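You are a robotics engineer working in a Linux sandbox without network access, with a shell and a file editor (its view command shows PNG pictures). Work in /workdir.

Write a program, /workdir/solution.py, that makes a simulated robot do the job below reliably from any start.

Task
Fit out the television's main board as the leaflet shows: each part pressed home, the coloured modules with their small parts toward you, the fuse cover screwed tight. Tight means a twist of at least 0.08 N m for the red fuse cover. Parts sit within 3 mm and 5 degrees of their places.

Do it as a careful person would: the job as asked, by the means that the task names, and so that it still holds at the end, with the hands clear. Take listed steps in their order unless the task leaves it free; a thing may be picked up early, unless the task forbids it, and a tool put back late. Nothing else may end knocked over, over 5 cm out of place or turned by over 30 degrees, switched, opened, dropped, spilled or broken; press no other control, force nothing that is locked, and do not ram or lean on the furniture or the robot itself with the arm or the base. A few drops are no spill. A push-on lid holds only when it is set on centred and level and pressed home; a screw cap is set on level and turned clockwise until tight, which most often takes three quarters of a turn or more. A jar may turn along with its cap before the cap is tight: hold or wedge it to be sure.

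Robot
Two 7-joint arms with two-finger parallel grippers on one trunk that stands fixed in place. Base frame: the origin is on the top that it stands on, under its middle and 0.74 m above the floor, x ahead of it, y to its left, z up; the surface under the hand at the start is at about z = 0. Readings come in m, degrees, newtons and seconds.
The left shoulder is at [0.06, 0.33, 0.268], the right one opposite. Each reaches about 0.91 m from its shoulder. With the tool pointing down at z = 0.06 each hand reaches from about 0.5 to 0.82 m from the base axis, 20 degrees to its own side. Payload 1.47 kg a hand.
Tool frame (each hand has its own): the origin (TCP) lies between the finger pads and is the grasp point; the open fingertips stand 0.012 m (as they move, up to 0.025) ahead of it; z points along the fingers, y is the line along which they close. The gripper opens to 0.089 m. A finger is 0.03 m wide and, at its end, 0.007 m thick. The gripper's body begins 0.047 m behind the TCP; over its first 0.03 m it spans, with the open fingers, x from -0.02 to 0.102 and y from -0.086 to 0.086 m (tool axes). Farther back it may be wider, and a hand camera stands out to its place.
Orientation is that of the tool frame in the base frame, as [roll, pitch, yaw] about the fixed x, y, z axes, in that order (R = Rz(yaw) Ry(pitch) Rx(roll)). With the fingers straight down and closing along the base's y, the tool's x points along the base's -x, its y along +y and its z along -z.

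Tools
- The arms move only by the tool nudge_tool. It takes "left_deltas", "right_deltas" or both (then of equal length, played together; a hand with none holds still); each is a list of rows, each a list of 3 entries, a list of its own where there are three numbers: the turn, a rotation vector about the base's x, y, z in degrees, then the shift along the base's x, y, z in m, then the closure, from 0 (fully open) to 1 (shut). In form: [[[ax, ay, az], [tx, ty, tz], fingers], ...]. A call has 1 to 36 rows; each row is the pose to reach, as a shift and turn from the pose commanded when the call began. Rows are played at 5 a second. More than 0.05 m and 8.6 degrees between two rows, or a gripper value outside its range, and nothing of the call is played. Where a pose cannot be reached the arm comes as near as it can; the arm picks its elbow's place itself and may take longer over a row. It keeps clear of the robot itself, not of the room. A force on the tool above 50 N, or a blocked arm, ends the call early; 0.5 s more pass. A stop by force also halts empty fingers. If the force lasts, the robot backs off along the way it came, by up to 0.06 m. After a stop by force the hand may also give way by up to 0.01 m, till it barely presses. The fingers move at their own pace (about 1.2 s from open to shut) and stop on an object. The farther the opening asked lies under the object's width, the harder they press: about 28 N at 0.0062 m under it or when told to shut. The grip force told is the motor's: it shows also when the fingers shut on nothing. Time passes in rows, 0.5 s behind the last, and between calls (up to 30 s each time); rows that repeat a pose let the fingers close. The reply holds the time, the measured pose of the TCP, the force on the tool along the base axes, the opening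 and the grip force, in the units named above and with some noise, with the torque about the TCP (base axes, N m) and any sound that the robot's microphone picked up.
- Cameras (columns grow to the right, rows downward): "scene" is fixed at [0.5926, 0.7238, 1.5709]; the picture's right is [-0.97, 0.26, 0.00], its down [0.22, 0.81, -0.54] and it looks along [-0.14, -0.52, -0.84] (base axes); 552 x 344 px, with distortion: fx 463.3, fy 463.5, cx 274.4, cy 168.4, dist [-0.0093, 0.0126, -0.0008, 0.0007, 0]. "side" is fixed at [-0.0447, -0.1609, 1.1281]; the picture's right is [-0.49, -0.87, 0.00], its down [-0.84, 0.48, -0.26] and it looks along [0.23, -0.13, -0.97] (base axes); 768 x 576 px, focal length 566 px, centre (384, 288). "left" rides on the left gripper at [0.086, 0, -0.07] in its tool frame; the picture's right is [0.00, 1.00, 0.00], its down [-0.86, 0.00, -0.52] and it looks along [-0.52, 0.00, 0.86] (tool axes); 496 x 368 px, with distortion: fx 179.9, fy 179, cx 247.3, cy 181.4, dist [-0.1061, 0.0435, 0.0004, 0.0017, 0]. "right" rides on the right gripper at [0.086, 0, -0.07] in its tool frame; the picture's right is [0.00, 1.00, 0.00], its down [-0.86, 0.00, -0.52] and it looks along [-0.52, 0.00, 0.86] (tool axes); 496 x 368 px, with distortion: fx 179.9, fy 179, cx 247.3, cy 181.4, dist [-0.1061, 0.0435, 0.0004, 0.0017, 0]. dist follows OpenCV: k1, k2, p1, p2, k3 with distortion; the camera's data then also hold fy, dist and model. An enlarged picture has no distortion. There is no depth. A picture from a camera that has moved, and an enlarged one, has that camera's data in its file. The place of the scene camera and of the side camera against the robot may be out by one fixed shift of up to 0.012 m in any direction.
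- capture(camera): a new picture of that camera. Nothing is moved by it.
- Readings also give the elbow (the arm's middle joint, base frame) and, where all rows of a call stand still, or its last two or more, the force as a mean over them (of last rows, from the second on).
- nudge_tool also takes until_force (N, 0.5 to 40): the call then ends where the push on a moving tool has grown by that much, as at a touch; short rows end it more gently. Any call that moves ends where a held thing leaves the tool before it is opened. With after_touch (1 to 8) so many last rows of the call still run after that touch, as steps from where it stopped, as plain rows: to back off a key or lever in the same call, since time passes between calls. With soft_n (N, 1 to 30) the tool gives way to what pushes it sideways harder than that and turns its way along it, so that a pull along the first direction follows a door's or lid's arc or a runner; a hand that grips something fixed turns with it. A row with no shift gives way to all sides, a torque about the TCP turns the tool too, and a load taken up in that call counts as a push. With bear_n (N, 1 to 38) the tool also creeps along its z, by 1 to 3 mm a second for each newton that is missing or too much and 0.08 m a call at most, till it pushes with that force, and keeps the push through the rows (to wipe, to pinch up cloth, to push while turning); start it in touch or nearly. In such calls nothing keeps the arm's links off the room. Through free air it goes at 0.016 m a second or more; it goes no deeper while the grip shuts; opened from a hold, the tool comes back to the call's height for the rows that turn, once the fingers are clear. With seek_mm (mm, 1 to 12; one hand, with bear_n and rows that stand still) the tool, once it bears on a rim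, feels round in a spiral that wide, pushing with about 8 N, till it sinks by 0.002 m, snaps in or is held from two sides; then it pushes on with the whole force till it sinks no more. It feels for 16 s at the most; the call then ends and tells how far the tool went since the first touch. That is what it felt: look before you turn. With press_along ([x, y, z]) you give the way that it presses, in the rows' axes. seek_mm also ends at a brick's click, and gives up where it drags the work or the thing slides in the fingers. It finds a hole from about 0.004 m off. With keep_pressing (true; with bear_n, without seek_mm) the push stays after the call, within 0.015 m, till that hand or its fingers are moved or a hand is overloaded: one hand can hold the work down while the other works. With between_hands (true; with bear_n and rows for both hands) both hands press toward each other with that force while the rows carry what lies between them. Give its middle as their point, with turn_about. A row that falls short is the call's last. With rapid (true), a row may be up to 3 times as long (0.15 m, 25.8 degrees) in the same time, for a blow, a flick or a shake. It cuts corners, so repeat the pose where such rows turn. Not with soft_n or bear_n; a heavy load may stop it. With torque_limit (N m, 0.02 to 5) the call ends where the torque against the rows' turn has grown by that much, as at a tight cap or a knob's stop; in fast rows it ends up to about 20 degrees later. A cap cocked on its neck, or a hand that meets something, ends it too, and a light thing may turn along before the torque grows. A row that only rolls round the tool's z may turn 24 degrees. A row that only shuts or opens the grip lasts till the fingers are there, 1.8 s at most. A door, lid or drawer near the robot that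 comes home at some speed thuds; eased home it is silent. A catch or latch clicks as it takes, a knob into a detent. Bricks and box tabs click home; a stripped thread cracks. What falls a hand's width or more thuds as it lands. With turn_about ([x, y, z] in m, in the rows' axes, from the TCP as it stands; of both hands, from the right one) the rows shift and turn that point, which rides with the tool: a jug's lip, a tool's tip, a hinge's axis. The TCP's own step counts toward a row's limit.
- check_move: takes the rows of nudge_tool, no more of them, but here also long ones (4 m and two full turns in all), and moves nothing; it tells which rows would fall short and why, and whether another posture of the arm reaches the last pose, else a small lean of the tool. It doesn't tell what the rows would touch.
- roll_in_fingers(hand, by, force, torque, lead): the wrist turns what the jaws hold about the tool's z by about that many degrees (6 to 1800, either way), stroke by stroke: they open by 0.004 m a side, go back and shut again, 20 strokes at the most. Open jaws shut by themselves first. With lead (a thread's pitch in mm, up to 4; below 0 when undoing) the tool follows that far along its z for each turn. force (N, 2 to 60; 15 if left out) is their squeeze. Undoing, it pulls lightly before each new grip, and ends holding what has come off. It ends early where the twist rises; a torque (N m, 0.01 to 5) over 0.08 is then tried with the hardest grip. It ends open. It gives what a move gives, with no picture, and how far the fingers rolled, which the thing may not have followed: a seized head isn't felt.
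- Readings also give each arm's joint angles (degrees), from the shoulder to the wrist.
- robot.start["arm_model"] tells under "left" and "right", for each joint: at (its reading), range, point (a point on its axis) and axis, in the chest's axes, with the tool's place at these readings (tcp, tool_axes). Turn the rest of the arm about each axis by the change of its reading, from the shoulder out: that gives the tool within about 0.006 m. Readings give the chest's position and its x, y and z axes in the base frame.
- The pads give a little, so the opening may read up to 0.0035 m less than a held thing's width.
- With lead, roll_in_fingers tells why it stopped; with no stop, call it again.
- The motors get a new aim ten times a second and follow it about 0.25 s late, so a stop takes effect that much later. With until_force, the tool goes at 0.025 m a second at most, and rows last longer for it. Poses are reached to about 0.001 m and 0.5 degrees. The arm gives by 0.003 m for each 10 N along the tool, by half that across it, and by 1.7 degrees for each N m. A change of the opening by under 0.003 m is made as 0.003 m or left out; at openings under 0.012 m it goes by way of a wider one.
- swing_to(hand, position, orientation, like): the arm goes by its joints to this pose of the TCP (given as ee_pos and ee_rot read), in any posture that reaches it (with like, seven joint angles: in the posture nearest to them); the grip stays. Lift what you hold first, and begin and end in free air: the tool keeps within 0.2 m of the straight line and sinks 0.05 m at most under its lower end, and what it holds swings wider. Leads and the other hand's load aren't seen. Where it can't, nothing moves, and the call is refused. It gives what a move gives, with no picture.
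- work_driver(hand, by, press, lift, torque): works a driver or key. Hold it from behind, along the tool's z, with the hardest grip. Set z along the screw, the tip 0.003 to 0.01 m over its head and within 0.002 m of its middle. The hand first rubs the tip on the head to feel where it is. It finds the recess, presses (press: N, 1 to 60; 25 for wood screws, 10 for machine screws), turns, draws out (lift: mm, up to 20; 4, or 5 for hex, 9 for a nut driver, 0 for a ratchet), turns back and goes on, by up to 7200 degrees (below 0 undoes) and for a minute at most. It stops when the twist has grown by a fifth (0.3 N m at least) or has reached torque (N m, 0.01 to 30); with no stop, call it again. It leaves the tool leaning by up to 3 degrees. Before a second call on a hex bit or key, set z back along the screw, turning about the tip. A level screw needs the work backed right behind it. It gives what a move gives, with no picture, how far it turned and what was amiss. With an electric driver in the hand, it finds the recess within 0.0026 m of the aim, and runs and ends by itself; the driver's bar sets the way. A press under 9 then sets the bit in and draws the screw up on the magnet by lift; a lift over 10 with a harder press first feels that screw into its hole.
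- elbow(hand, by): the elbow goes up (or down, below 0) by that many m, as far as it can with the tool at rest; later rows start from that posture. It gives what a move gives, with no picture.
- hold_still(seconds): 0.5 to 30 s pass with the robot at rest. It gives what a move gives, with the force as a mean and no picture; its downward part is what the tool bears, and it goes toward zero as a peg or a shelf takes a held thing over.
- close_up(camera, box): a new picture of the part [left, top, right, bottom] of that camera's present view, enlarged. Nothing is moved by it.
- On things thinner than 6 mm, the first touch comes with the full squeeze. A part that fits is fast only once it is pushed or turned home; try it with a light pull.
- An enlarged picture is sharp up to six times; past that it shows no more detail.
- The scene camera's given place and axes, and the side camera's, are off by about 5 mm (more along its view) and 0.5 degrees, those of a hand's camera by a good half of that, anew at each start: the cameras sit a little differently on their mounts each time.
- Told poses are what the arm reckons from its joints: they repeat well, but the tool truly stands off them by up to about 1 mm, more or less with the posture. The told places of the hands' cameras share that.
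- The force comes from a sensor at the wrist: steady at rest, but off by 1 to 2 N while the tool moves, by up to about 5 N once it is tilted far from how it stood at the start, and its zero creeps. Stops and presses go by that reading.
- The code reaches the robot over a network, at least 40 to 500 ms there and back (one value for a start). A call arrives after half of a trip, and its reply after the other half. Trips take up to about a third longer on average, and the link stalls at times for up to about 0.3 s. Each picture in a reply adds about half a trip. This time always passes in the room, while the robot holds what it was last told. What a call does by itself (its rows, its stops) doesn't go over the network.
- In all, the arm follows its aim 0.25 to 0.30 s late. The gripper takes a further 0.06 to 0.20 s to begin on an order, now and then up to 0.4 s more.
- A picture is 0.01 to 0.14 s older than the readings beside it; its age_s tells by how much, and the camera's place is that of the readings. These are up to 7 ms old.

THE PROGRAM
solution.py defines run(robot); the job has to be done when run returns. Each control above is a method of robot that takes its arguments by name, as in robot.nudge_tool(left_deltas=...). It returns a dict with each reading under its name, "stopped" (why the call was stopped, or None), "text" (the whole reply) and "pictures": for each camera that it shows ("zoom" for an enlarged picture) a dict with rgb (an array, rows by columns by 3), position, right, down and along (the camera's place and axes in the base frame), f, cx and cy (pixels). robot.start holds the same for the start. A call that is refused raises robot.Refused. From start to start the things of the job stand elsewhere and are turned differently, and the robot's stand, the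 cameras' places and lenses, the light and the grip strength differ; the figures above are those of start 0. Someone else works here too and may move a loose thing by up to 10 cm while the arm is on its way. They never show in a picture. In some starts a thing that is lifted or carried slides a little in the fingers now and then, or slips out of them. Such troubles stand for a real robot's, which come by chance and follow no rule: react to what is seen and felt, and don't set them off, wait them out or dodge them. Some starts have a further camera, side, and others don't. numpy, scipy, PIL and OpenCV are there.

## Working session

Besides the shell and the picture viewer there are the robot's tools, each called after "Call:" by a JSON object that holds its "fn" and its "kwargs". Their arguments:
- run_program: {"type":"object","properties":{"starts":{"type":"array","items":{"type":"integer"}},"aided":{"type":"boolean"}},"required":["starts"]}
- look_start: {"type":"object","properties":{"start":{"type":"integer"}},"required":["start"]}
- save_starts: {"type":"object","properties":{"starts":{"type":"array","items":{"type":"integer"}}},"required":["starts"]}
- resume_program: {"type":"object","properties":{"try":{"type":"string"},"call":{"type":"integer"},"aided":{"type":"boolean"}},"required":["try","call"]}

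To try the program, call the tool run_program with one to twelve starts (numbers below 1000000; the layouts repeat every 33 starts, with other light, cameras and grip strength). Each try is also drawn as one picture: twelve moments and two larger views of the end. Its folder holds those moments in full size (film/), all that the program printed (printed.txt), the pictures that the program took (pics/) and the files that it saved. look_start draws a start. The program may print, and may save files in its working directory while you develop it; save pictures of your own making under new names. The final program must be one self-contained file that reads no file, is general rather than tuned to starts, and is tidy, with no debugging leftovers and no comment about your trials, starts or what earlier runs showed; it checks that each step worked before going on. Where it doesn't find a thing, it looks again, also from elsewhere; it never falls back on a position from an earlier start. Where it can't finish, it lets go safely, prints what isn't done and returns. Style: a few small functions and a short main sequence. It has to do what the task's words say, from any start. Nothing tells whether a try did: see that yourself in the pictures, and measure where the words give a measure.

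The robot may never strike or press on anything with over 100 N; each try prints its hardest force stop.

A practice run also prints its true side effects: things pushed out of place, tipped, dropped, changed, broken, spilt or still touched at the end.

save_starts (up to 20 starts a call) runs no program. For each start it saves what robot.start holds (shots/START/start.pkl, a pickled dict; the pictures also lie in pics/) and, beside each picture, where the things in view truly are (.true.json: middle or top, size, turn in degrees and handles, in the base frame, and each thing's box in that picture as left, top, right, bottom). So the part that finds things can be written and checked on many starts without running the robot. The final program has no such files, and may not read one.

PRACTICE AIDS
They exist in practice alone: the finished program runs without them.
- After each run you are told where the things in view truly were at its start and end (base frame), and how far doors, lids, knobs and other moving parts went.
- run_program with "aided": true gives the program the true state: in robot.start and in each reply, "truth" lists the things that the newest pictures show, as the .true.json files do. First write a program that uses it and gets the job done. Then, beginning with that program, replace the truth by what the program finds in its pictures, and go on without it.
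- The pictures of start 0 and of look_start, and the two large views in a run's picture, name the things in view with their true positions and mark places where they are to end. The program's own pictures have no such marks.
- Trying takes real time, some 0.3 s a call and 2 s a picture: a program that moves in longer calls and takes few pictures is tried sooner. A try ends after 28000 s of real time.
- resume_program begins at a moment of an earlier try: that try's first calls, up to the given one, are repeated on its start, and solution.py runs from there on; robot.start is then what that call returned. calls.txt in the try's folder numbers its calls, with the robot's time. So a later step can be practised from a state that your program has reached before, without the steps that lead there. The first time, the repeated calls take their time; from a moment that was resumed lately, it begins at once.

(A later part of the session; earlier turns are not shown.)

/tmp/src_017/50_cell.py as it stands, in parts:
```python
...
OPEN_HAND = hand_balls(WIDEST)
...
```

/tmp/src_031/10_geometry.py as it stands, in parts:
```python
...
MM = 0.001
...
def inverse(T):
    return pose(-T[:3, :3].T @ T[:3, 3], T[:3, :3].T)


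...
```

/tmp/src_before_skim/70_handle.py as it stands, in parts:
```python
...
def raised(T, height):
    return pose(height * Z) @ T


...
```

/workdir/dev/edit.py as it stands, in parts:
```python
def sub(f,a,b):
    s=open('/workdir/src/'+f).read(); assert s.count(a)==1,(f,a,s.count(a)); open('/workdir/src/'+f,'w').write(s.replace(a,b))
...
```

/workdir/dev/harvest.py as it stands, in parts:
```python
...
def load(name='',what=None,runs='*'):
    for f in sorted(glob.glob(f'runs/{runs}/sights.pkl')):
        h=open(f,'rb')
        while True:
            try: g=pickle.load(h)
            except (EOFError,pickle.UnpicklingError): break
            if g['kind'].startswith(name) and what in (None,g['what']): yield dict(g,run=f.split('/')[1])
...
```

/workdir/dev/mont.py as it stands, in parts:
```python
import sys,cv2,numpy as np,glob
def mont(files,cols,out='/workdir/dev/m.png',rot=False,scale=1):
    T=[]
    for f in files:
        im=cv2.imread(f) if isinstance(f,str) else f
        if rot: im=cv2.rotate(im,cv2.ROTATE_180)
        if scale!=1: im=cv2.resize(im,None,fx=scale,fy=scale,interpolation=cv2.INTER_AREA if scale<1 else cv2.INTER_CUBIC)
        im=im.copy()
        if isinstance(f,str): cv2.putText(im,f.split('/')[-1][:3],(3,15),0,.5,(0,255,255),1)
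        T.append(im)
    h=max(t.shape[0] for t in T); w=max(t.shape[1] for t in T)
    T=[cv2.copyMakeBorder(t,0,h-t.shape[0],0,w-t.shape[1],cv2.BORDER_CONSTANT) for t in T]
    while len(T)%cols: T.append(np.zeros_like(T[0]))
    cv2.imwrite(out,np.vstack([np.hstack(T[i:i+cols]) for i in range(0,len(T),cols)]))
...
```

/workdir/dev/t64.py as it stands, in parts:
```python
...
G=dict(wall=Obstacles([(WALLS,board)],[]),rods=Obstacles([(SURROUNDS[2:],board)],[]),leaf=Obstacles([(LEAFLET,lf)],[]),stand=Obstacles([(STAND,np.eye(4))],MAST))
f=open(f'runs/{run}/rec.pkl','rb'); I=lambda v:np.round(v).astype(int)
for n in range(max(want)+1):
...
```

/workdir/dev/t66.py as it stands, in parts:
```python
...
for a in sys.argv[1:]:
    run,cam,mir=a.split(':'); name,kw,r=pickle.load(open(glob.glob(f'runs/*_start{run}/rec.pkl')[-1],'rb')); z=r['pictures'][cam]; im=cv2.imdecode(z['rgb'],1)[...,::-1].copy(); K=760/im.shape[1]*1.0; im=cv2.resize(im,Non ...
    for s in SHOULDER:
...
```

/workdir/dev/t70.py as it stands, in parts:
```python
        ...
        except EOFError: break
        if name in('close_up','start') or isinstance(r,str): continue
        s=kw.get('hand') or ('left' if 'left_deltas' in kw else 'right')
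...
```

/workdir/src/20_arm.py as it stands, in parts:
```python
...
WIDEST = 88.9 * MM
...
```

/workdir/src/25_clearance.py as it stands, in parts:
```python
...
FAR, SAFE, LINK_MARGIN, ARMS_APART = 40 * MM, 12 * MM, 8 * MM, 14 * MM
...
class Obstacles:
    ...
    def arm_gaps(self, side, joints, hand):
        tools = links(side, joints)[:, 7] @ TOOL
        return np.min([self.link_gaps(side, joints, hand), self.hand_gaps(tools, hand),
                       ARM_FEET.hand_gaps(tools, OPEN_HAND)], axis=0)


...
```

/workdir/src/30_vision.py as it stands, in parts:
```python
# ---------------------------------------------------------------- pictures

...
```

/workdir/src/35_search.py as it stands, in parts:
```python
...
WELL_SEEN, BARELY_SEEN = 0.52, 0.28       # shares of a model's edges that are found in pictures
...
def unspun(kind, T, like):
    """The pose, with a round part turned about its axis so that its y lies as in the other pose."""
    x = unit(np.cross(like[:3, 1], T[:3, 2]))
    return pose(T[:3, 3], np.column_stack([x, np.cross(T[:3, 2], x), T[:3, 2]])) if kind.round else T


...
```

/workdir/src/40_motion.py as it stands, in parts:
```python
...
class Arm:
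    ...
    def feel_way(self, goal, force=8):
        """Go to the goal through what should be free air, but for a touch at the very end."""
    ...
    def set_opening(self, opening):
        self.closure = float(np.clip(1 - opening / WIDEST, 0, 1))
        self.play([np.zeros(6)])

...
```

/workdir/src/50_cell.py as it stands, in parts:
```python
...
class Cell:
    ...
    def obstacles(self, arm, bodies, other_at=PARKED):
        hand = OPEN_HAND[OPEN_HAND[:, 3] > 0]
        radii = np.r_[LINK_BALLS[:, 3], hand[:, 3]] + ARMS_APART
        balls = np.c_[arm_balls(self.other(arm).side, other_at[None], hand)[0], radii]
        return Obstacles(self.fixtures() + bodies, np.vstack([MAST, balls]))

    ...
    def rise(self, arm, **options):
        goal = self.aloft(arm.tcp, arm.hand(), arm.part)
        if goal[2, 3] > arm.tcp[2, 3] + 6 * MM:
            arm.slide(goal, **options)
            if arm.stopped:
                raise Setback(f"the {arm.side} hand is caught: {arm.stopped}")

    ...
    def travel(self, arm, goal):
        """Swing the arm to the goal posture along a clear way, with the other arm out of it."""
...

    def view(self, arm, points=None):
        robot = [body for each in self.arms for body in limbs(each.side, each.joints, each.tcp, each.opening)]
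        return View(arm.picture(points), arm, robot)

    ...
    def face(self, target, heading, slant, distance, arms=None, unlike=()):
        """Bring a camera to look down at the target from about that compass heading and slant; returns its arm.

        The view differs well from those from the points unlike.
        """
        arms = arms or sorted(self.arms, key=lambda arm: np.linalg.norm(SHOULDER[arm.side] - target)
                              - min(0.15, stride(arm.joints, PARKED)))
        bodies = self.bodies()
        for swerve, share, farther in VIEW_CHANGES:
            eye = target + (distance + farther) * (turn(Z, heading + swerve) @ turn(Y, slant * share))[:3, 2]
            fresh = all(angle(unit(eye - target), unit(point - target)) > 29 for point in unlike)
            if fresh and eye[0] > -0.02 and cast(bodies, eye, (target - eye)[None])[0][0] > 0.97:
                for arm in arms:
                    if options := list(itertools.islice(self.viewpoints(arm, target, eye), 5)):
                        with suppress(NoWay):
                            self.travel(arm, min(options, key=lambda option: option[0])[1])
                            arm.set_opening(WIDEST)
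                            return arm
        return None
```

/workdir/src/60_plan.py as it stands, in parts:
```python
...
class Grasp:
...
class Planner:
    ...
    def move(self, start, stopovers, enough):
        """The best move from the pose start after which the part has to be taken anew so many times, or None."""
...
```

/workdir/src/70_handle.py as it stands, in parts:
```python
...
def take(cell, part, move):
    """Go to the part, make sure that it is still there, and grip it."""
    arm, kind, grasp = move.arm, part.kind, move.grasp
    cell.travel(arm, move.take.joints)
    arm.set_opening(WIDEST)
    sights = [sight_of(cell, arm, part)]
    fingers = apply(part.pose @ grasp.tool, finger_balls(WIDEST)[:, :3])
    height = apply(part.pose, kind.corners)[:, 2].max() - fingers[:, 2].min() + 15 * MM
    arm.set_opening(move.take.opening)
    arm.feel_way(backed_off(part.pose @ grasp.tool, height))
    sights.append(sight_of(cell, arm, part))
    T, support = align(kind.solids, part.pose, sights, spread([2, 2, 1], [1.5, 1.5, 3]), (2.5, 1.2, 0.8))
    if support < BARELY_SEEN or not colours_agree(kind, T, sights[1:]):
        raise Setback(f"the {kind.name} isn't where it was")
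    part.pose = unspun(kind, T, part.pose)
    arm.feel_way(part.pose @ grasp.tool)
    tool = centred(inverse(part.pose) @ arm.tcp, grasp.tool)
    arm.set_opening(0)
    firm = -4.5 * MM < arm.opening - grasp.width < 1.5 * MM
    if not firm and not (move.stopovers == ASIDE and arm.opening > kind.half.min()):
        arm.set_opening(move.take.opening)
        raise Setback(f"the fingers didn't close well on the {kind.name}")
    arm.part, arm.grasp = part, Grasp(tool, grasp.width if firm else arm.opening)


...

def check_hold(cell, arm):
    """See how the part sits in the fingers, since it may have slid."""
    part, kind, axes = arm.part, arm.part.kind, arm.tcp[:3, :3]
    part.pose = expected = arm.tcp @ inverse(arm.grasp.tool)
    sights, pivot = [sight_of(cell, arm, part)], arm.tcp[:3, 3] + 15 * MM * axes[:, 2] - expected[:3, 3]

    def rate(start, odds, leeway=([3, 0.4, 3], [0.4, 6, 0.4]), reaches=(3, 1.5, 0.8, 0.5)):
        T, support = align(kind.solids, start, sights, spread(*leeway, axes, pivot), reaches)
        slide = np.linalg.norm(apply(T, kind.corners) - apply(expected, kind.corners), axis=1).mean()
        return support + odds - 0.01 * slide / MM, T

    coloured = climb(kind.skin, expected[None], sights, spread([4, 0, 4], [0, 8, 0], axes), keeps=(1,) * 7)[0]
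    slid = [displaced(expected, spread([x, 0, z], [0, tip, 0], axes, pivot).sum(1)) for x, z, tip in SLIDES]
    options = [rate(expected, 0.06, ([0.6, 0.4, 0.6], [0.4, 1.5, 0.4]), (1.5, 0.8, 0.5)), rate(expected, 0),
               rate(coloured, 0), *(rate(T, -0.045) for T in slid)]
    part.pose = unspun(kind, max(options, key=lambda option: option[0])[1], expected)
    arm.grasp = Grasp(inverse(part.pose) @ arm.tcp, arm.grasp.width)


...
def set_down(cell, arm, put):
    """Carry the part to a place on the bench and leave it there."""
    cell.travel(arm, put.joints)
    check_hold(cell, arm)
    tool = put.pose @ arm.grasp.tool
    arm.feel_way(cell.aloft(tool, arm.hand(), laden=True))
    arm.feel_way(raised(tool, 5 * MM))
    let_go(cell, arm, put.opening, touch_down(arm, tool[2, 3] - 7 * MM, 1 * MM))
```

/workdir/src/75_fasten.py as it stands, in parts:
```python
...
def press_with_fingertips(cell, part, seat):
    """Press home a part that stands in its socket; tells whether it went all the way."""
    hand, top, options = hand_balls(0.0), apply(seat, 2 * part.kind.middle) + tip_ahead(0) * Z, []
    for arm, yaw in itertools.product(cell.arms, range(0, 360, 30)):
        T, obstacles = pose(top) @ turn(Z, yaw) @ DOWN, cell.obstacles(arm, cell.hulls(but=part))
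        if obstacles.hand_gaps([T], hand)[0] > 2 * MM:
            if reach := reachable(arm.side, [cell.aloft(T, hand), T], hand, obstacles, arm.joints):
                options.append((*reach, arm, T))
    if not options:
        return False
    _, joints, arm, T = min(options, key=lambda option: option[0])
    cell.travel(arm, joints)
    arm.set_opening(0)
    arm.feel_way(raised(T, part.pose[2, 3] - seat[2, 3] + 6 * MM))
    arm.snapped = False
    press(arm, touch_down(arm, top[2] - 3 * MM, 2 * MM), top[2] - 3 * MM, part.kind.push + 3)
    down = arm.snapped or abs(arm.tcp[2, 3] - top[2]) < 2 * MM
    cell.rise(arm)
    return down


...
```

```bash
cd /workdir; export OMP_NUM_THREADS=1; cat dev/mont.py; cat > dev/t71.py <<'E'
# t71.py run calls...: the zoom pictures of those calls -> dev/m.png
from core import *
run=sys.argv[1]; want=list(map(int,sys.argv[2:])); f=open(f'runs/{run}/rec.pkl','rb'); ims=[]
for n in range(max(want)+1):
    name,kw,r=pickle.load(f)
    if n in want and name=='close_up':
        im=cv2.imdecode(r['pictures']['zoom']['rgb'],1)[...,::-1].copy(); im=cv2.resize(im,(420,int(420*im.shape[0]/im.shape[1]))); cv2.putText(im,str(n),(4,16),0,.6,(0,255,255),1); ims.append(im)
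H=max(i.shape[0] for i in ims); ims=[np.pad(i,((0,H-i.shape[0]),(0,0),(0,0))) for i in ims]
while len(ims)%3: ims.append(0*ims[0])
cv2.imwrite('dev/m.png',np.vstack([np.hstack(ims[k:k+3]) for k in range(0,len(ims),3)]))
E
python3 dev/t71.py 032_start468 545 548 559 565 574 589 640; grep -h check_hold runs/03[12]*/log.txt runs/029*/log.txt | awk '{for(i=1;i<=NF;i++) if($i=="sup") print $(i+2)}' | sort -n | awk '{a[NR]=$1} END{print NR; for(k=1;k<=40;k++) printf "%s ",a[k]; print ""; print a[int(NR*.1)],a[int(NR*.5)]}'
```

```text
import sys,cv2,numpy as np,glob
def mont(files,cols,out='/workdir/dev/m.png',rot=False,scale=1):
    T=[]
    for f in files:
        im=cv2.imread(f) if isinstance(f,str) else f
        if rot: im=cv2.rotate(im,cv2.ROTATE_180)
        if scale!=1: im=cv2.resize(im,None,fx=scale,fy=scale,interpolation=cv2.INTER_AREA if scale<1 else cv2.INTER_CUBIC)
        im=im.copy()
        if isinstance(f,str): cv2.putText(im,f.split('/')[-1][:3],(3,15),0,.5,(0,255,255),1)
        T.append(im)
    h=max(t.shape[0] for t in T); w=max(t.shape[1] for t in T)
    T=[cv2.copyMakeBorder(t,0,h-t.shape[0],0,w-t.shape[1],cv2.BORDER_CONSTANT) for t in T]
    while len(T)%cols: T.append(np.zeros_like(T[0]))
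    cv2.imwrite(out,np.vstack([np.hstack(T[i:i+cols]) for i in range(0,len(T),cols)]))
if __name__=='__main__':
    run,cols=sys.argv[1],int(sys.argv[2]); rot='r' in sys.argv[4:]; sc=[float(a[1:]) for a in sys.argv[4:] if a.startswith('s')]
    ids=[]
    for a in sys.argv[3].split(','):
        ids+=list(range(int(a.split('-')[0]),int(a.split('-')[-1])+1))
    d=glob.glob(f'/workdir/runs/{run}*')[0]
    mont([f for i in ids for f in sorted(glob.glob(f'{d}/pics/{i:03d}_*.png'))],cols,rot=rot,scale=sc[0] if sc else 1)
787
0.21 0.22 0.22 0.23 0.25 0.27 0.33 0.33 0.38 0.43 0.44 0.45 0.47 0.48 0.48 0.48 0.48 0.48 0.48 0.48 0.49 0.49 0.49 0.49 0.49 0.50 0.50 0.50 0.50 0.50 0.50 0.51 0.51 0.51 0.51 0.51 0.51 0.51 0.51 0.51 
0.54 0.65
```

View /workdir/dev/m.png

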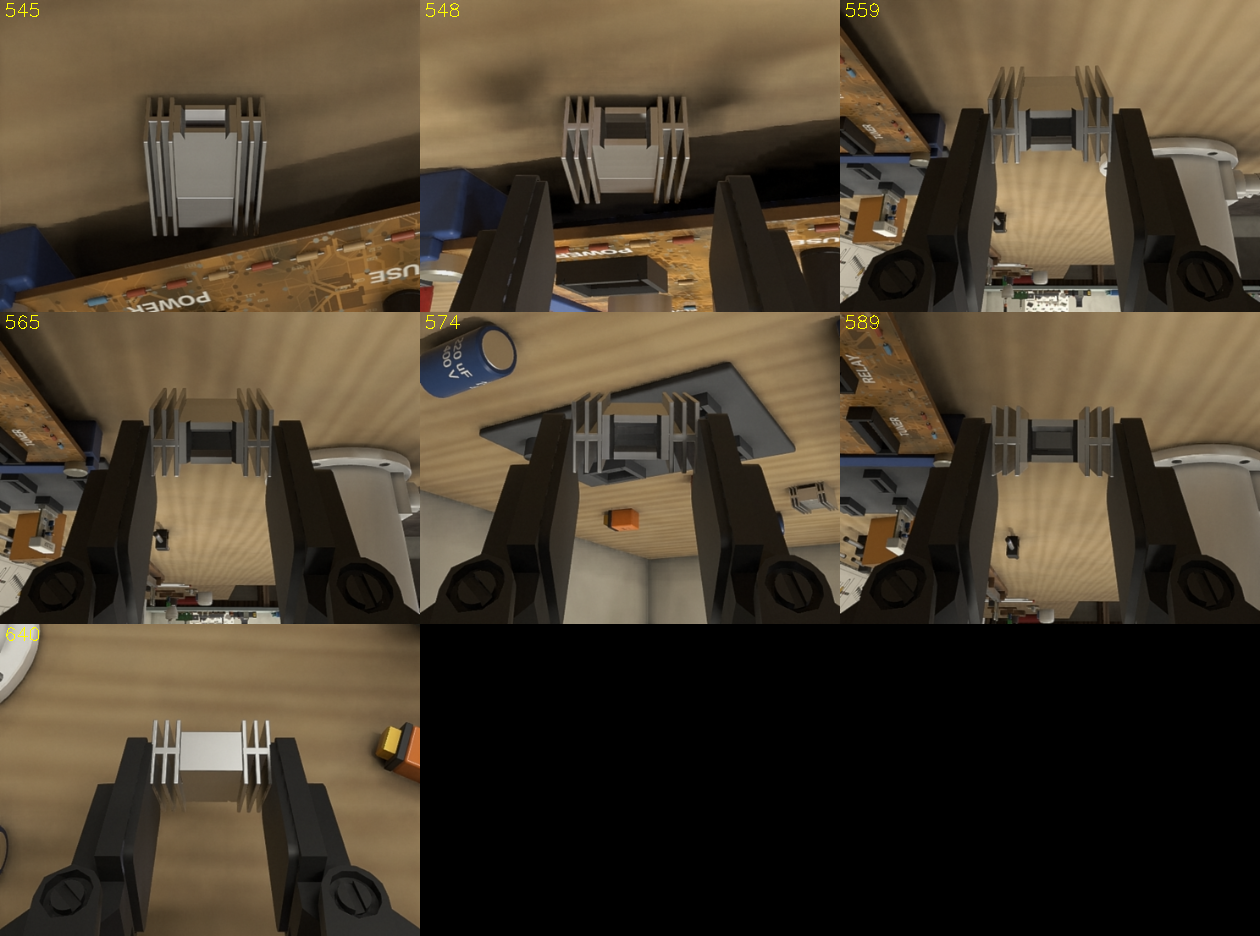

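```bash
cd /workdir; export OMP_NUM_THREADS=1; grep check_hold runs/02[789]*/log.txt runs/03[12]*/log.txt | awk '{for(i=1;i<=NF;i++) if($i=="sup" && $(i+2)<0.46) print}' | sed 's/runs.//;s/.log.txt//' | cut -c1-150; ls runs | cut -c1-3 | uniq | tr '\n' ' '; ls runs/027*/rec.pkl runs/028*/rec.pkl runs/029*/rec.pkl | wc -l
```

```text
027_start430: 475   738 check_hold   sup 0.65 0.15 0.24 0.26 change [-0.   0.1  0.5 -0.   0.2 -0.2] z[-99 -16   1] 
027_start430: 782  1250 check_hold   sup 0.70 0.35 0.41 0.39 change [-0.1 -0.3 -0.4  0.2  0.6  0. ] z[ -1   1 100] 
027_start430: 891  1417 check_hold   sup 0.64 0.30 0.50 0.40 change [ 0.2  0.1  3.7 -0.1  0.   0.4] z[  0   0 100] 
027_start430: 936  1483 check_hold   sup 0.75 0.42 0.37 0.46 change [ 0.   0.2  0.6 -0.2  0.1  0.4] z[  0   0 100] 
027_start430:1035  1613 check_hold   sup 0.66 0.43 0.46 0.70 change [-1.4  0.3  4.8  0.2 -1.8 -0.5] z[  0   3 100] 
027_start430:1387  2223 check_hold   sup 0.66 0.18 0.18 0.16 change [ 0.   0.3  0.  -0.   0.4  0.1] z[98 20  3] 
027_start430:1459  2347 check_hold   sup 0.60 0.26 0.36 0.29 change [-0.2 -0.8  1.2  0.1  1.1 -0.4] z[ 97 -22   6] 
027_start430:1523  2464 check_hold   sup 0.72 0.45 0.52 0.40 change [-0.7 -0.2  0.1 -0.  -2.9 -0.1] z[  0  -5 100] 
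027_start431: 376   594 check_hold   sup 0.74 0.29 0.57 0.57 change [-0.5  1.4  2.4 -0.  -0.7  0.4] z[  0   2 100] 
027_start431: 815  1353 check_hold   sup 0.65 0.30 0.35 0.41 change [-6.7  0.3 -2.6 -0.5 -3.3  0.1] z[  6   1 100] 
027_start431: 879  1448 check_hold   sup 0.65 0.36 0.46 0.31 change [-2.2  0.6 -2.9 -0.2 -2.6  0. ] z[  0   5 100] 
027_start431:1079  1763 check_hold   sup 0.69 0.31 0.74 0.64 change [ 2.4  1.1  0.1 -0.4  0.   0.1] z[100   0   1] 
027_start431:1152  1887 check_hold   sup 0.85 0.42 0.53 0.73 change [ 1.1  1.2  5.  -0.1  0.3  0.1] z[ -1  -1 100] 
027_start431:1506  2529 check_hold   sup 0.58 0.44 0.44 0.49 change [-0.6  0.8  0.5 -0.  -0.3  0.1] z[100   0   0] 
027_start431:1651  2785 check_hold   sup 0.63 0.23 0.60 0.61 change [ 1.   0.7  0.8  0.2 -2.5  0.1] z[  4   2 100] 
027_start432: 599   958 check_hold   sup 0.73 0.42 0.41 0.45 change [ 0.  -0.7  0.3 -0.2 -0.8  0.1] z[-50  87   2] 
027_start432: 751  1210 check_hold   sup 0.65 0.45 0.45 0.45 change [-0.  -0.8 -0.1  0.7  0.1 -0.2] z[ -1   0 100] 
027_start433: 380   674 check_hold   sup 0.59 0.45 0.46 0.40 change [-0.   0.4 -0.3 -0.7 -0.   0. ] z[ -2   0 100] 
027_start433: 630  1132 check_hold   sup 0.66 0.29 0.37 0.32 change [ 0.7  0.2 -0.6  0.1  0.2 -0.1] z[  0   0 100] 
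027_start433: 746  1343 check_hold   sup 0.65 0.44 0.44 0.48 change [-0.  -0.  -0.  -0.3  0.3 -0.3] z[  0   0 100] 
027_start433: 936  1727 check_hold   sup 0.73 0.25 0.65 0.48 change [-3.6  0.2 -0.7 -0.  -0.7 -0.1] z[  0   0 100] 
027_start433:1288  2430 check_hold   sup 0.80 0.44 0.44 0.48 change [ 0.4  1.1  0.1 -0.5 -0.5  0.2] z[  1   0 100] 
027_start433:1445  2732 check_hold   sup 0.75 0.28 0.63 0.55 change [ 1.2 -0.2  1.8  0.3  0.6 -0.3] z[  0  -2 100] 
027_start433:1525  2892 check_hold   sup 0.76 0.40 0.49 0.50 change [-0.9  1.   0.9  0.   0.1  0. ] z[  0   0 100] 
027_start434: 964  1874 check_hold   sup 0.73 0.41 0.63 0.43 change [-2.3  0.7 -0.6  0.1 -0.3  0.2] z[  0   0 100] 
027_start434:1208  2376 check_hold   sup 0.59 0.43 0.56 0.77 change [ 0.   0.3 -8.4 -0.1  1.8 -0.1] z[  3   0 100] 
027_start435: 441   653 check_hold   sup 0.76 0.40 0.38 0.39 change [-0.3  0.1 -0.2  0.1 -0.1  0.2] z[  0   0 100] 
027_start435: 584   883 check_hold   sup 0.54 0.22 0.24 0.25 change [-0.6  0.2  0.8  0.3 -0.8  0.1] z[-50 -86   1] 
027_start435: 589   896 check_hold   sup 0.25 0.22 0.25 0.26 change [ 0.1  0.   0.7  0.  -0.9 -0. ] z[-50 -87   1] 
027_start435: 596   913 check_hold   sup 0.26 0.28 0.27 0.27 change [-0.8  0.2 -0.8  0.1  2.1  0.2] z[100  -1  -4] 
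027_start435: 603   930 check_hold   sup 0.27 0.22 0.22 0.20 change [ 0.9 -0.2  0.5 -0.3 -1.5  0.2] z[-50 -87   3] 
027_start435: 611   949 check_hold   sup 0.20 0.22 0.25 0.24 change [-0.4 -0.4 -0.3 -0.7  0.2 -0.1] z[49 87  0] 
027_start435: 797  1260 check_hold   sup 0.73 0.41 0.51 0.72 change [-0.1 -0.4 -4.4 -0.  -0.4  0.2] z[  0   0 100] 
027_start435: 864  1360 check_hold   sup 0.76 0.36 0.48 0.36 change [ 1.1  1.1 -2.4 -0.  -0.7  0.7] z[  0   1 100] 
027_start435: 903  1416 check_hold   sup 0.74 0.43 0.64 0.50 change [ 0.7  1.4 -0.8 -0.1  0.4 -0.1] z[  0   0 100] 
027_start435:1049  1647 check_hold   sup 0.57 0.26 0.69 0.45 change [ 2.5  0.6  0.7  0.1  0.6 -0. ] z[ -1  -1 100] 
027_start436: 968  1985 check_hold   sup 0.59 0.24 0.46 0.38 change [-1.2 -0.2 -3.6  0.2 -2.4  0. ] z[  2  -4 100] 
027_start437: 316   493 check_hold   sup 0.73 0.43 0.44 0.44 change [-0.5 -0.1 -0.5 -0.8  0.1 -0.2] z[  1   0 100] 
027_start437: 570   889 check_hold   sup 0.68 0.35 0.53 0.45 change [-2.9  1.  -1.6 -0.2 -2.9 -0.1] z[ -3   4 100] 
027_start437: 725  1144 check_hold   sup 0.72 0.29 0.52 0.42 change [ 0.4  1.5 -0.   0.1  0.4 -0.2] z[  0  -1 100] 
027_start437: 770  1211 check_hold   sup 0.65 0.45 0.44 0.44 change [ 0.1 -0.7 -0.4 -0.2  0.1  0.1] z[  0   0 100] 
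027_start437:1079  1752 check_hold   sup 0.56 0.13 0.85 0.34 change [-3.9  0.8 -0.2 -0.3 -1.   0. ] z[  0   2 100] 
027_start437:1154  1874 check_hold   sup 0.57 0.44 0.45 0.42 change [ 0.   1.1 -0.3  0.1  0.6 -0.2] z[86 50  0] 
027_start437:1190  1940 check_hold   sup 0.66 0.26 0.56 0.40 change [ 0.7 -0.6  3.8 -0.1  0.7  0.2] z[  0   1 100] 
028_start439: 671  1106 check_hold   sup 0.40 0.43 change [ 0.9 -0.4 -0.5  0.3  0.2  0. ] z[  0   1 100] 
028_start439:1304  2281 check_hold   sup 0.40 0.42 change [-0.  -0.5  0.3  0.4 -1.  -0.4] z[-96 -28   2] 
028_start439:1337  2346 check_hold   sup 0.12 0.15 change [ 0.2  0.3  0.5  0.1 -0.7  0.1] z[-94 -33   1] 
028_start439:1400  2472 check_hold   sup 0.18 0.19 change [-0.1 -0.   0.1  0.  -0.1  0.1] z[-94 -33   2] 
028_start444: 515   845 check_hold   sup 0.07 0.16 change [-0.1 -0.  -0.2 -0.6  1.   0.3] z[-39 -92   0] 
029_start446: 509   922 check_hold   sup 0.32 0.33 change [ 0.3 -0.6  0.1  0.1  1.3 -0. ] z[70 71 -2] 
029_start451:1524  2490 check_hold   sup 0.36 0.38 change [-0.2  0.7 -0.1 -0.4  0.1  0.2] z[-81 -58   0] 
029_start452: 458   755 check_hold   sup 0.15 0.45 change [ 5.8 -0.1 13.3  0.1  6.3 -0.1] z[ 0 11 99] 
029_start452: 508   833 check_hold   sup 0.44 0.44 change [-0.4  0.5  0.2 -0.   0.9  0.1] z[87 50  2] 
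032_start463:1351  2506 check_hold   sup 0.17 0.21 change [ 0.  -0.3  0.2 -0.   0.3  0.1] z[98 20  3] 
032_start466:1459  2310 check_hold   sup 0.36 0.43 change [-0.9 -0.4  0.3  0.2 -1.6 -0.2] z[ -1  -3 100] 
032_start467:1512  2405 check_hold   sup 0.18 0.22 change [-0.4  0.3 -0.  -0.1 -1.3 -0. ] z[-55  83   2] 
032_start468: 559  1014 check_hold   sup 0.21 0.33 change [-0.6 -0.1  0.3 -0.1 -0.8  0. ] z[  0 100   1] 
032_start468: 565  1028 check_hold   sup 0.21 0.27 change [-0.1 -0.4  0.8 -0.1 -2.2  0.1] z[  0 100   3] 
032_start468: 574  1047 check_hold   sup 0.16 0.25 change [ 0.2  0.6  0.1 -0.1 -0.4  0.3] z[ 86 -51   1] 
032_start468: 583  1067 check_hold   sup 0.20 0.22 change [-0.2 -0.2 -0.   0.2 -0.1  0.1] z[  1 100   0] 
032_start468: 589  1081 check_hold   sup 0.17 0.23 change [-0.1 -0.3 -0.  -0.5 -0.   0.2] z[  0 100   0] 
002 004 005 006 007 008 009 010 011 013 014 015 016 017 018 019 020 021 022 023 024 025 026 027 028 029 030 031 032 24
```

```bash
cd /workdir; export OMP_NUM_THREADS=1; cat > dev/t72.py <<'E'
# t72.py run:call ...: the zoom pictures of those calls -> dev/m.png
from core import *
import glob
ims=[]
for a in sys.argv[1:]:
    run,c=a.split(':'); f=open(glob.glob(f'runs/*_start{run}/rec.pkl')[-1],'rb')
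    for n in range(int(c)+1): name,kw,r=pickle.load(f)
    im=cv2.imdecode(r['pictures']['zoom']['rgb'],1)[...,::-1].copy(); im=cv2.resize(im,(320,int(320*im.shape[0]/im.shape[1]))); cv2.putText(im,a,(4,16),0,.6,(0,255,255),1); ims.append(im)
mont(ims,4)
E
python3 dev/t72.py 435:584 435:589 439:1337 439:1400 444:515 446:509 451:1524 463:1351 467:1512 466:1459 452:458 439:671; for a in 439:1337 439:1400 444:515 446:509 451:1524 463:1351 467:1512; do r=${a%:*}; c=${a#*:}; grep -h -B2 -A3 "^ *$c .*check_hold" runs/0[23]*_start$r/log.txt | cut -c1-140; echo; done
```

```text
1323  2316 first_move(2s) left stopovers 3 cost 1.5 lean 0/0 w 32.0 open 46/46 tool [-0.2 16.7 17.5] to [ 186.6 -194.7   11.1]
1334  2339 take   sup 0.53 refined [-0.2 -0.2 -0.7 -0.8 -0.3  0.1] opening 18.5
1337  2346 check_hold   sup 0.12 0.15 change [ 0.2  0.3  0.5  0.1 -0.7  0.1] z[-94 -33   1] 
1341  2356 touch_down   by [-0.2 -1.  -5.1] force [0.1 0.1 0.6] over floor 6.8
1354  2375 inspect(4s) relay [ 169 -201   11] ->  [ 169.9 -200.8   11.7] z[-98  18   1] y[  1   0 100]  (rel:0.48 rel*:0.48)
1354  2375 first_move(2s) left stopovers 3 cost 1.2 lean 0/0 w 20.0 open 34/34 tool [-0.  17.1 17.7] to [ 186.6 -134.6   11. ]

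1386  2441 first_move(2s) left stopovers 3 cost 0.9 lean 0/0 w 28.0 open 42/42 tool [-0.3 16.9 17.8] to [ 186.6 -134.7   11.1]
1397  2465 take   sup 0.53 refined [-0.1 -0.1 -1.  -1.1 -0.4  0.9] opening 18.0
1400  2472 check_hold   sup 0.18 0.19 change [-0.1 -0.   0.1  0.  -0.1  0.1] z[-94 -33   2] 
1404  2482 touch_down   by [ 0.3  0.  -5.7] force [-0.2  0.1  0.1] over floor 6.7
1418  2504 inspect(2s) relay [ 171 -141   11] ->  [ 169.7 -140.9   11.6] z[-100    0    1] y[  1   1 100]  (rel:0.61)
1418  2504 first_move left stopovers 1 cost 3.4 lean 29/60 w 18.0 open 32/32 tool [ 0.  23.1 34.3] to [170.2  79.6   0. ]

 503   812 first_move right stopovers 3 cost 1.6 lean 15/15 w 44.0 open 58/58 tool [19.9  2.9 16.8] to [ 517.7 -341.6   12.3]
 512   838 take   sup 0.68 refined [ 0.4 -0.1  0.3 -0.3  0.3 -0.8] opening 24.9
 515   845 check_hold   sup 0.07 0.16 change [-0.1 -0.  -0.2 -0.6  1.   0.3] z[-39 -92   0] 
 519   856 touch_down   by [ 0.   0.1 -5.6] force [0.3 0.1 0.2] over floor 6.9
 532   876 inspect capacitor [ 510 -361   13] ->  [ 510.9 -363.2   13.1] z[ 17 -99   1] y[-99 -17   0]  (cap:0.66)
 541   887 inspect(3s) flyback t [ 515 -495   17] ->  [ 515.3 -495.    16.1] z[100  -8   0] y[  -8 -100   -1]  (fly:0.34 fly*:0.35)

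 487   879 first_move(2s) left stopovers 3 cost 1.6 lean 0/0 w 48.0 open 62/62 tool [13.1 -7.3 30. ] to [148.6 -42.4  16. ]
 495   897 take   sup 0.59 refined [-0.1  0.6  0.8 -0.1 -1.   0.6] opening 45.5
 509   922 check_hold   sup 0.32 0.33 change [ 0.3 -0.6  0.1  0.1  1.3 -0. ] z[70 71 -2] 
 513   934 touch_down   by [ 0.4 -0.4 -3.3] force [0.3 0.  1.4] over floor 8.1
 526   955 inspect flyback t [170 -21  17] ->  [169.3 -21.1  15.8] z[65 76  0] y[ 68 -59 -43]  (fly:0.58)
 526   955 first_move left stopovers 2 cost 1.7 lean 10/15 w 60.0 open 74/74 tool [13.4 -3.6 30. ] to [184.6   5.1  16.1]

1511  2464 first_move(2s) right stopovers 3 cost 1.2 lean 15/15 w 22.0 open 36/36 tool [ 0.7 21.3 11.9] to [ 452.5 -500.4   11. ]
1520  2482 take   sup 0.60 refined [-0.3 -0.9  0.2  0.6 -1.2 -0.8] opening 18.0
1524  2490 check_hold   sup 0.36 0.38 change [-0.2  0.7 -0.1 -0.4  0.1  0.2] z[-81 -58   0] 
1528  2500 touch_down   by [ 0.8  0.3 -2.9] force [ 0.2 -0.3  0.2] over floor 8.5
1540  2517 inspect(2s) relay [ 439 -511   13] ->  [ 438.8 -510.4   12. ] z[-87 -50   3] y[  -3   -1 -100]  (rel:0.44 rel*:0.44)
1540  2517 first_move right stopovers 1 cost 3.8 lean 28/60 w 18.0 open 32/32 tool [ -0.  -23.1  34.3] to [ 438.2 -530.6    0. ]

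1332  2467 first_move(2s) left stopovers 3 cost 1.3 lean 0/0 w 28.0 open 42/42 tool [21.9 -0.1 17.9] to [ 152.3 -204.     8.9]
1343  2493 take   sup 0.69 refined [ 0.4  0.4  0.6  0.2 -3.  -1.1] opening 22.0
1351  2506 check_hold   sup 0.17 0.21 change [ 0.  -0.3  0.2 -0.   0.3  0.1] z[98 20  3] 
1355  2515 touch_down   by [ 0.2 -0.3 -0.8] force [-0.1  0.1  0.4] over floor 10.0
1371  2544 inspect(2s) relay [ 170 -200   12] ->  [ 169.9 -201.2    9.6] z[100   0   3] y[   0 -100   -1]  (rel:0.65)
1371  2544 first_move left stopovers 1 cost 2.5 lean 43/45 w 22.0 open 36/36 tool [25.   0.  37.5] to [169.8  59.5   0. ]

1500  2382 first_move(2s) right stopovers 3 cost 1.0 lean 15/15 w 26.0 open 40/40 tool [-1.6 21.2 12. ] to [ 179.3 -543.8   11. ]
1508  2399 take   sup 0.55 refined [-0.8 -0.2 -0.7 -0.5 -0.4 -0.3] opening 18.0
1512  2405 check_hold   sup 0.18 0.22 change [-0.4  0.3 -0.  -0.1 -1.3 -0. ] z[-55  83   2] 
1516  2413 touch_down   by [ 0.5 -0.4 -3.5] force [0.  0.3 0.5] over floor 8.5
1527  2430 inspect(2s) relay [ 170 -529   12] ->  [ 171.  -528.3   11.5] z[-77  63   1] y[  1  -1 100]  (rel:0.54)
1527  2430 first_move(2s) right stopovers 3 cost 0.6 lean 15/15 w 20.0 open 34/34 tool [ 0.1 21.4 12.1] to [ 183.2 -540.3   10.9]
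```

View /workdir/dev/m.png

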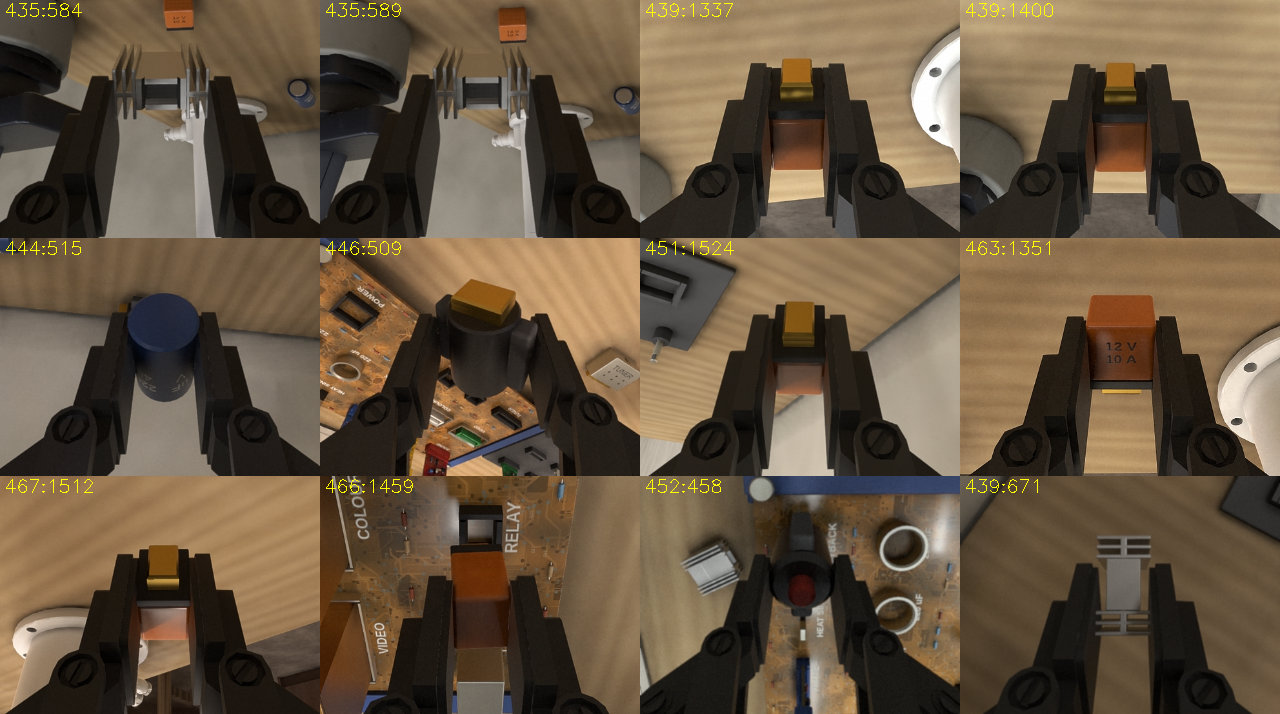

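```bash
cd /workdir/dev; cat > /tmp/e.py <<'E'
from edit import *
sub('50_cell.py','''    def view(self, arm, points=None):''','''    def approach(self, arm, goal, opening):
        """Travel to the goal and have the fingers that far open there; on the way they are no wider."""
        if arm.opening > opening + 3 * MM:
            self.rise(arm)
            arm.set_opening(opening)
        self.travel(arm, goal)
        arm.set_opening(opening)

    def view(self, arm, points=None):''')
sub('50_cell.py','''                            self.travel(arm, min(options, key=lambda option: option[0])[1])
                            arm.set_opening(WIDEST)
''','''                            self.approach(arm, min(options, key=lambda option: option[0])[1], WIDEST)
''')
sub('70_handle.py','''    cell.travel(arm, move.take.joints)
    arm.set_opening(WIDEST)
''','''    roomy = cell.obstacles(arm, []).arm_gaps(arm.side, move.take.joints[None], OPEN_HAND)[0] > SAFE
    cell.approach(arm, move.take.joints, WIDEST if roomy else move.take.opening)
''')
sub('70_handle.py','''    """See how the part sits in the fingers, since it may have slid."""''','''    """See how the part sits in the fingers, since it may have slid; tells whether that was plain to see."""''')
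sub('70_handle.py','''    part.pose = unspun(kind, max(options, key=lambda option: option[0])[1], expected)
    arm.grasp = Grasp(inverse(part.pose) @ arm.tcp, arm.grasp.width)
''','''    rating, T = max(options, key=lambda option: option[0])
    part.pose = unspun(kind, T, expected)
    arm.grasp = Grasp(inverse(part.pose) @ arm.tcp, arm.grasp.width)
    return rating > BARELY_SEEN + 0.1
''')
sub('70_handle.py','''    check_hold(cell, arm)
    tool = put.pose @ arm.grasp.tool
''','''    doubt = 0 if check_hold(cell, arm) else arm.part.kind.radius
    tool = put.pose @ arm.grasp.tool
''')
sub('70_handle.py','''    arm.feel_way(raised(tool, 5 * MM))
''','''    arm.feel_way(raised(tool, 5 * MM + doubt))
''')
sub('75_fasten.py','''    cell.travel(arm, joints)
    arm.set_opening(0)
''','''    cell.approach(arm, joints, 0)
''')
E
PYTHONPATH=. python3 /tmp/e.py; cd ..; sed -i 's/arm_gaps(arm.side, move.take.joints\[None\], OPEN_HAND)\[0\] > SAFE/hand_gaps([tool_pose(arm.side, move.take.joints)], OPEN_HAND)[0] > SAFE/' src/70_handle.py; sed -n 10,20p src/70_handle.py; sed -n '/^11[0-9][0-9]/p;/^12[0-5][0-9]/p' runs/032_start469/log.txt | cut -c1-200; sed -n '/^1[01][0-9][0-9]/p' runs/032_start463/log.txt | grep -B4 -A6 SETBACK | cut -c1-200;  sed -n '/^1[5][0-9][0-9]/p' runs/032_start469/log.txt | grep -B4 -A4 SETBACK | cut -c1-200
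```

```text
def take(cell, part, move):
    """Go to the part, make sure that it is still there, and grip it."""
    arm, kind, grasp = move.arm, part.kind, move.grasp
    roomy = cell.obstacles(arm, []).hand_gaps([tool_pose(arm.side, move.take.joints)], OPEN_HAND)[0] > SAFE
    cell.approach(arm, move.take.joints, WIDEST if roomy else move.take.opening)
    sights = [sight_of(cell, arm, part)]
    fingers = apply(part.pose @ grasp.tool, finger_balls(WIDEST)[:, :3])
    height = apply(part.pose, kind.corners)[:, 2].max() - fingers[:, 2].min() + 15 * MM
    arm.set_opening(move.take.opening)
    arm.feel_way(backed_off(part.pose @ grasp.tool, height))
1109  1842 check_hold   sup 0.71 0.71 change [-0.7 -0.3  0.1 -0.   0.2  0. ] z[  0  -1 100] 
1111  1846 line_up   sup 0.61 socket [-1.1  1.   0.1]
1114  1850 touch_down   by [ 0.1 -0.7 -4.7] force [-0.9  0.8  0.4] over floor 12.5
1124  1863 press   SNAP 9.5:6 9.4:11 3.7:1 1.9:1 1.8:7 1.7:12 1.4:16 1.3:22 0.2:23 0.2:1 xy [-0.5 -0.4] left [-0.4  0.5  0.7]
1128  1867 looks_seated   True sup 0.63 misfit [1.1 0.5 1. ] 
1128  1867 insert(2s) RESULT capacitor True
1128  1867 ==== STEP 12 tuner
1139  1886 inspect(2s) tuner [205 296   8] ->  [204.8 296.5   7.6] z[ 93 -36   0] y[36 93 -2]  (tun:0.54)
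1139  1886 first_move right stopovers 1 cost 2.2 lean 30/60 w 54.0 open 68/68 tool [-24.2   0.   40.5] to [168.8 158.6   0. ]
1147  1902 SETBACK the tuner isn't where it was
1147  1902 FORGET tuner [205. 296.   8.] carry
1166  1932 inspect(2s) tuner [204 298   7] ->  [204.9 297.    7.8] z[ 93 -36   1] y[36 93  0]  (tun:0.59)
1166  1932 survey(3s) missing [] fuse [ 287 -526   23]; power  [ 514 -311   20]; relay [ 515 -398   11]; fuse c [ 578 -540   15]; relay [ 491 -547   11]; tuner [205 297   8]
1176  1950 inspect(2s) tuner [205 297   8] ->  [204.8 296.6   7.9] z[ 93 -36   0] y[36 93 -1]  (tun:0.55)
1176  1950 first_move right stopovers 1 cost 2.3 lean 30/60 w 54.0 open 68/68 tool [-24.2   0.   40.5] to [168.9  98.6   0. ]
1184  1964 SETBACK the tuner isn't where it was
1184  1964 FORGET tuner [205. 297.   8.] carry
1200  1990 inspect(2s) tuner [203 298   8] ->  [204.8 296.4   7.9] z[ 93 -36   0] y[-36 -93   1]  (tun:0.55)
1200  1990 survey(3s) missing [] fuse [ 287 -526   23]; power  [ 514 -311   20]; relay [ 515 -398   11]; fuse c [ 578 -540   15]; relay [ 491 -547   11]; tuner [205 296   8]
1210  2009 inspect(2s) tuner [205 296   8] ->  [204.7 296.6   7.7] z[ 93 -36   0] y[-36 -93   1]  (tun:0.57)
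1210  2009 first_move right stopovers 1 cost 2.5 lean 30/60 w 54.0 open 68/68 tool [21.6  0.  39. ] to [168.8 138.6   0. ]
1218  2024 SETBACK the tuner isn't where it was
1218  2024 FORGET tuner [205. 297.   8.] carry
1233  2047 inspect(2s) tuner [206 297   8] ->  [205.  296.8   7.5] z[ 93 -36   0] y[-36 -93   1]  (tun:0.55)
1233  2047 survey(2s) missing [] fuse [ 287 -526   23]; power  [ 514 -311   20]; relay [ 515 -398   11]; fuse c [ 578 -540   15]; relay [ 491 -547   11]; tuner [205 297   8]
1243  2065 inspect(2s) tuner [205 297   8] ->  [204.8 296.7   7.8] z[ 93 -36   0] y[-36 -93   1]  (tun:0.52)
1243  2065 first_move right stopovers 1 cost 2.3 lean 30/60 w 54.0 open 68/68 tool [21.6  0.  39. ] to [168.9 118.6   0. ]
1254  2084 take   sup 0.37 refined [0.  2.3 2.4 0.2 0.8 0. ] opening 54.0
1088  1996 ==== STEP 11 capacitor
1097  2012 inspect capacitor [ 293 -601   13] ->  [ 292.9 -601.4   13. ] z[-88  48   0] y[48 88  0]  (cap:0.57)
1097  2012 first_move right stopovers 1 cost 6.4 lean 60/30 w 24.6 open 39/39 tool [20.  -0.  43.6] to [ 308.9 -640.7    0. ]
1110  2054 take(4s)   sup 0.56 refined [-0.3  0.4  1.8 -0.2 -0.4  0.3] opening 24.7
1111  2058 SETBACK the right arm can't get there: no clear way
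1111  2058 move_on right stopovers 1 cost 1.1 lean 60/30 w 24.6 open 0/39 tool [19.8 -0.  43.2] to [ 189.  -600.5    0. ]
1133  2104 check_hold   sup 0.55 0.63 change [-0.9  0.1  0.8 -0.3 -0.6  0.2] z[ -1  -1 100] 
1137  2114 touch_down   by [-0.4 -0.5 -3.6] force [-0.1 -0.2  0.5] over floor 8.5
1152  2140 inspect capacitor [ 188 -601   23] ->  [ 188.6 -600.8   22.2] z[  0   0 100] y[ -1 100   0]  (cap:0.54)
1152  2140 first_move right stopovers 0 cost 1.2 lean 0/0 w 24.6 open 39/39 tool [-0.  -0.  42.8] to [ 364.8 -270.9   29.2]
1160  2167 take   sup 0.72 refined [-0.8 -0.4  0.5 -0.7  0.5  0. ] opening 24.7
1573  2598 touch_down   by [ -0.2   0.  -19.2] force [-0.2 -0.6 -0.1] over floor 8.8
1575  2600 press   nosnap 5.8:5 5.8:-0 xy [0.4 0.1] left [ 0.  -0.6 -0.1]
1578  2604 insert RESULT fuse cover False
1587  2617 inspect(2s) fuse cove [ 294 -186   55] -> NOTHING  (fus:0.19 fus*:0.25)
1587  2617 SETBACK the fuse cover isn't where it was
1598  2631 inspect(2s) fuse cove [ 319 -239   41] ->  [ 319.5 -239.9   40.6] z[-38  92   0] y[92 38  0]  (fus:0.51 fus*:0.51)
1598  2631 survey(2s) missing [] power  [ 514 -311   20]; fuse c [ 320 -240   41]
```

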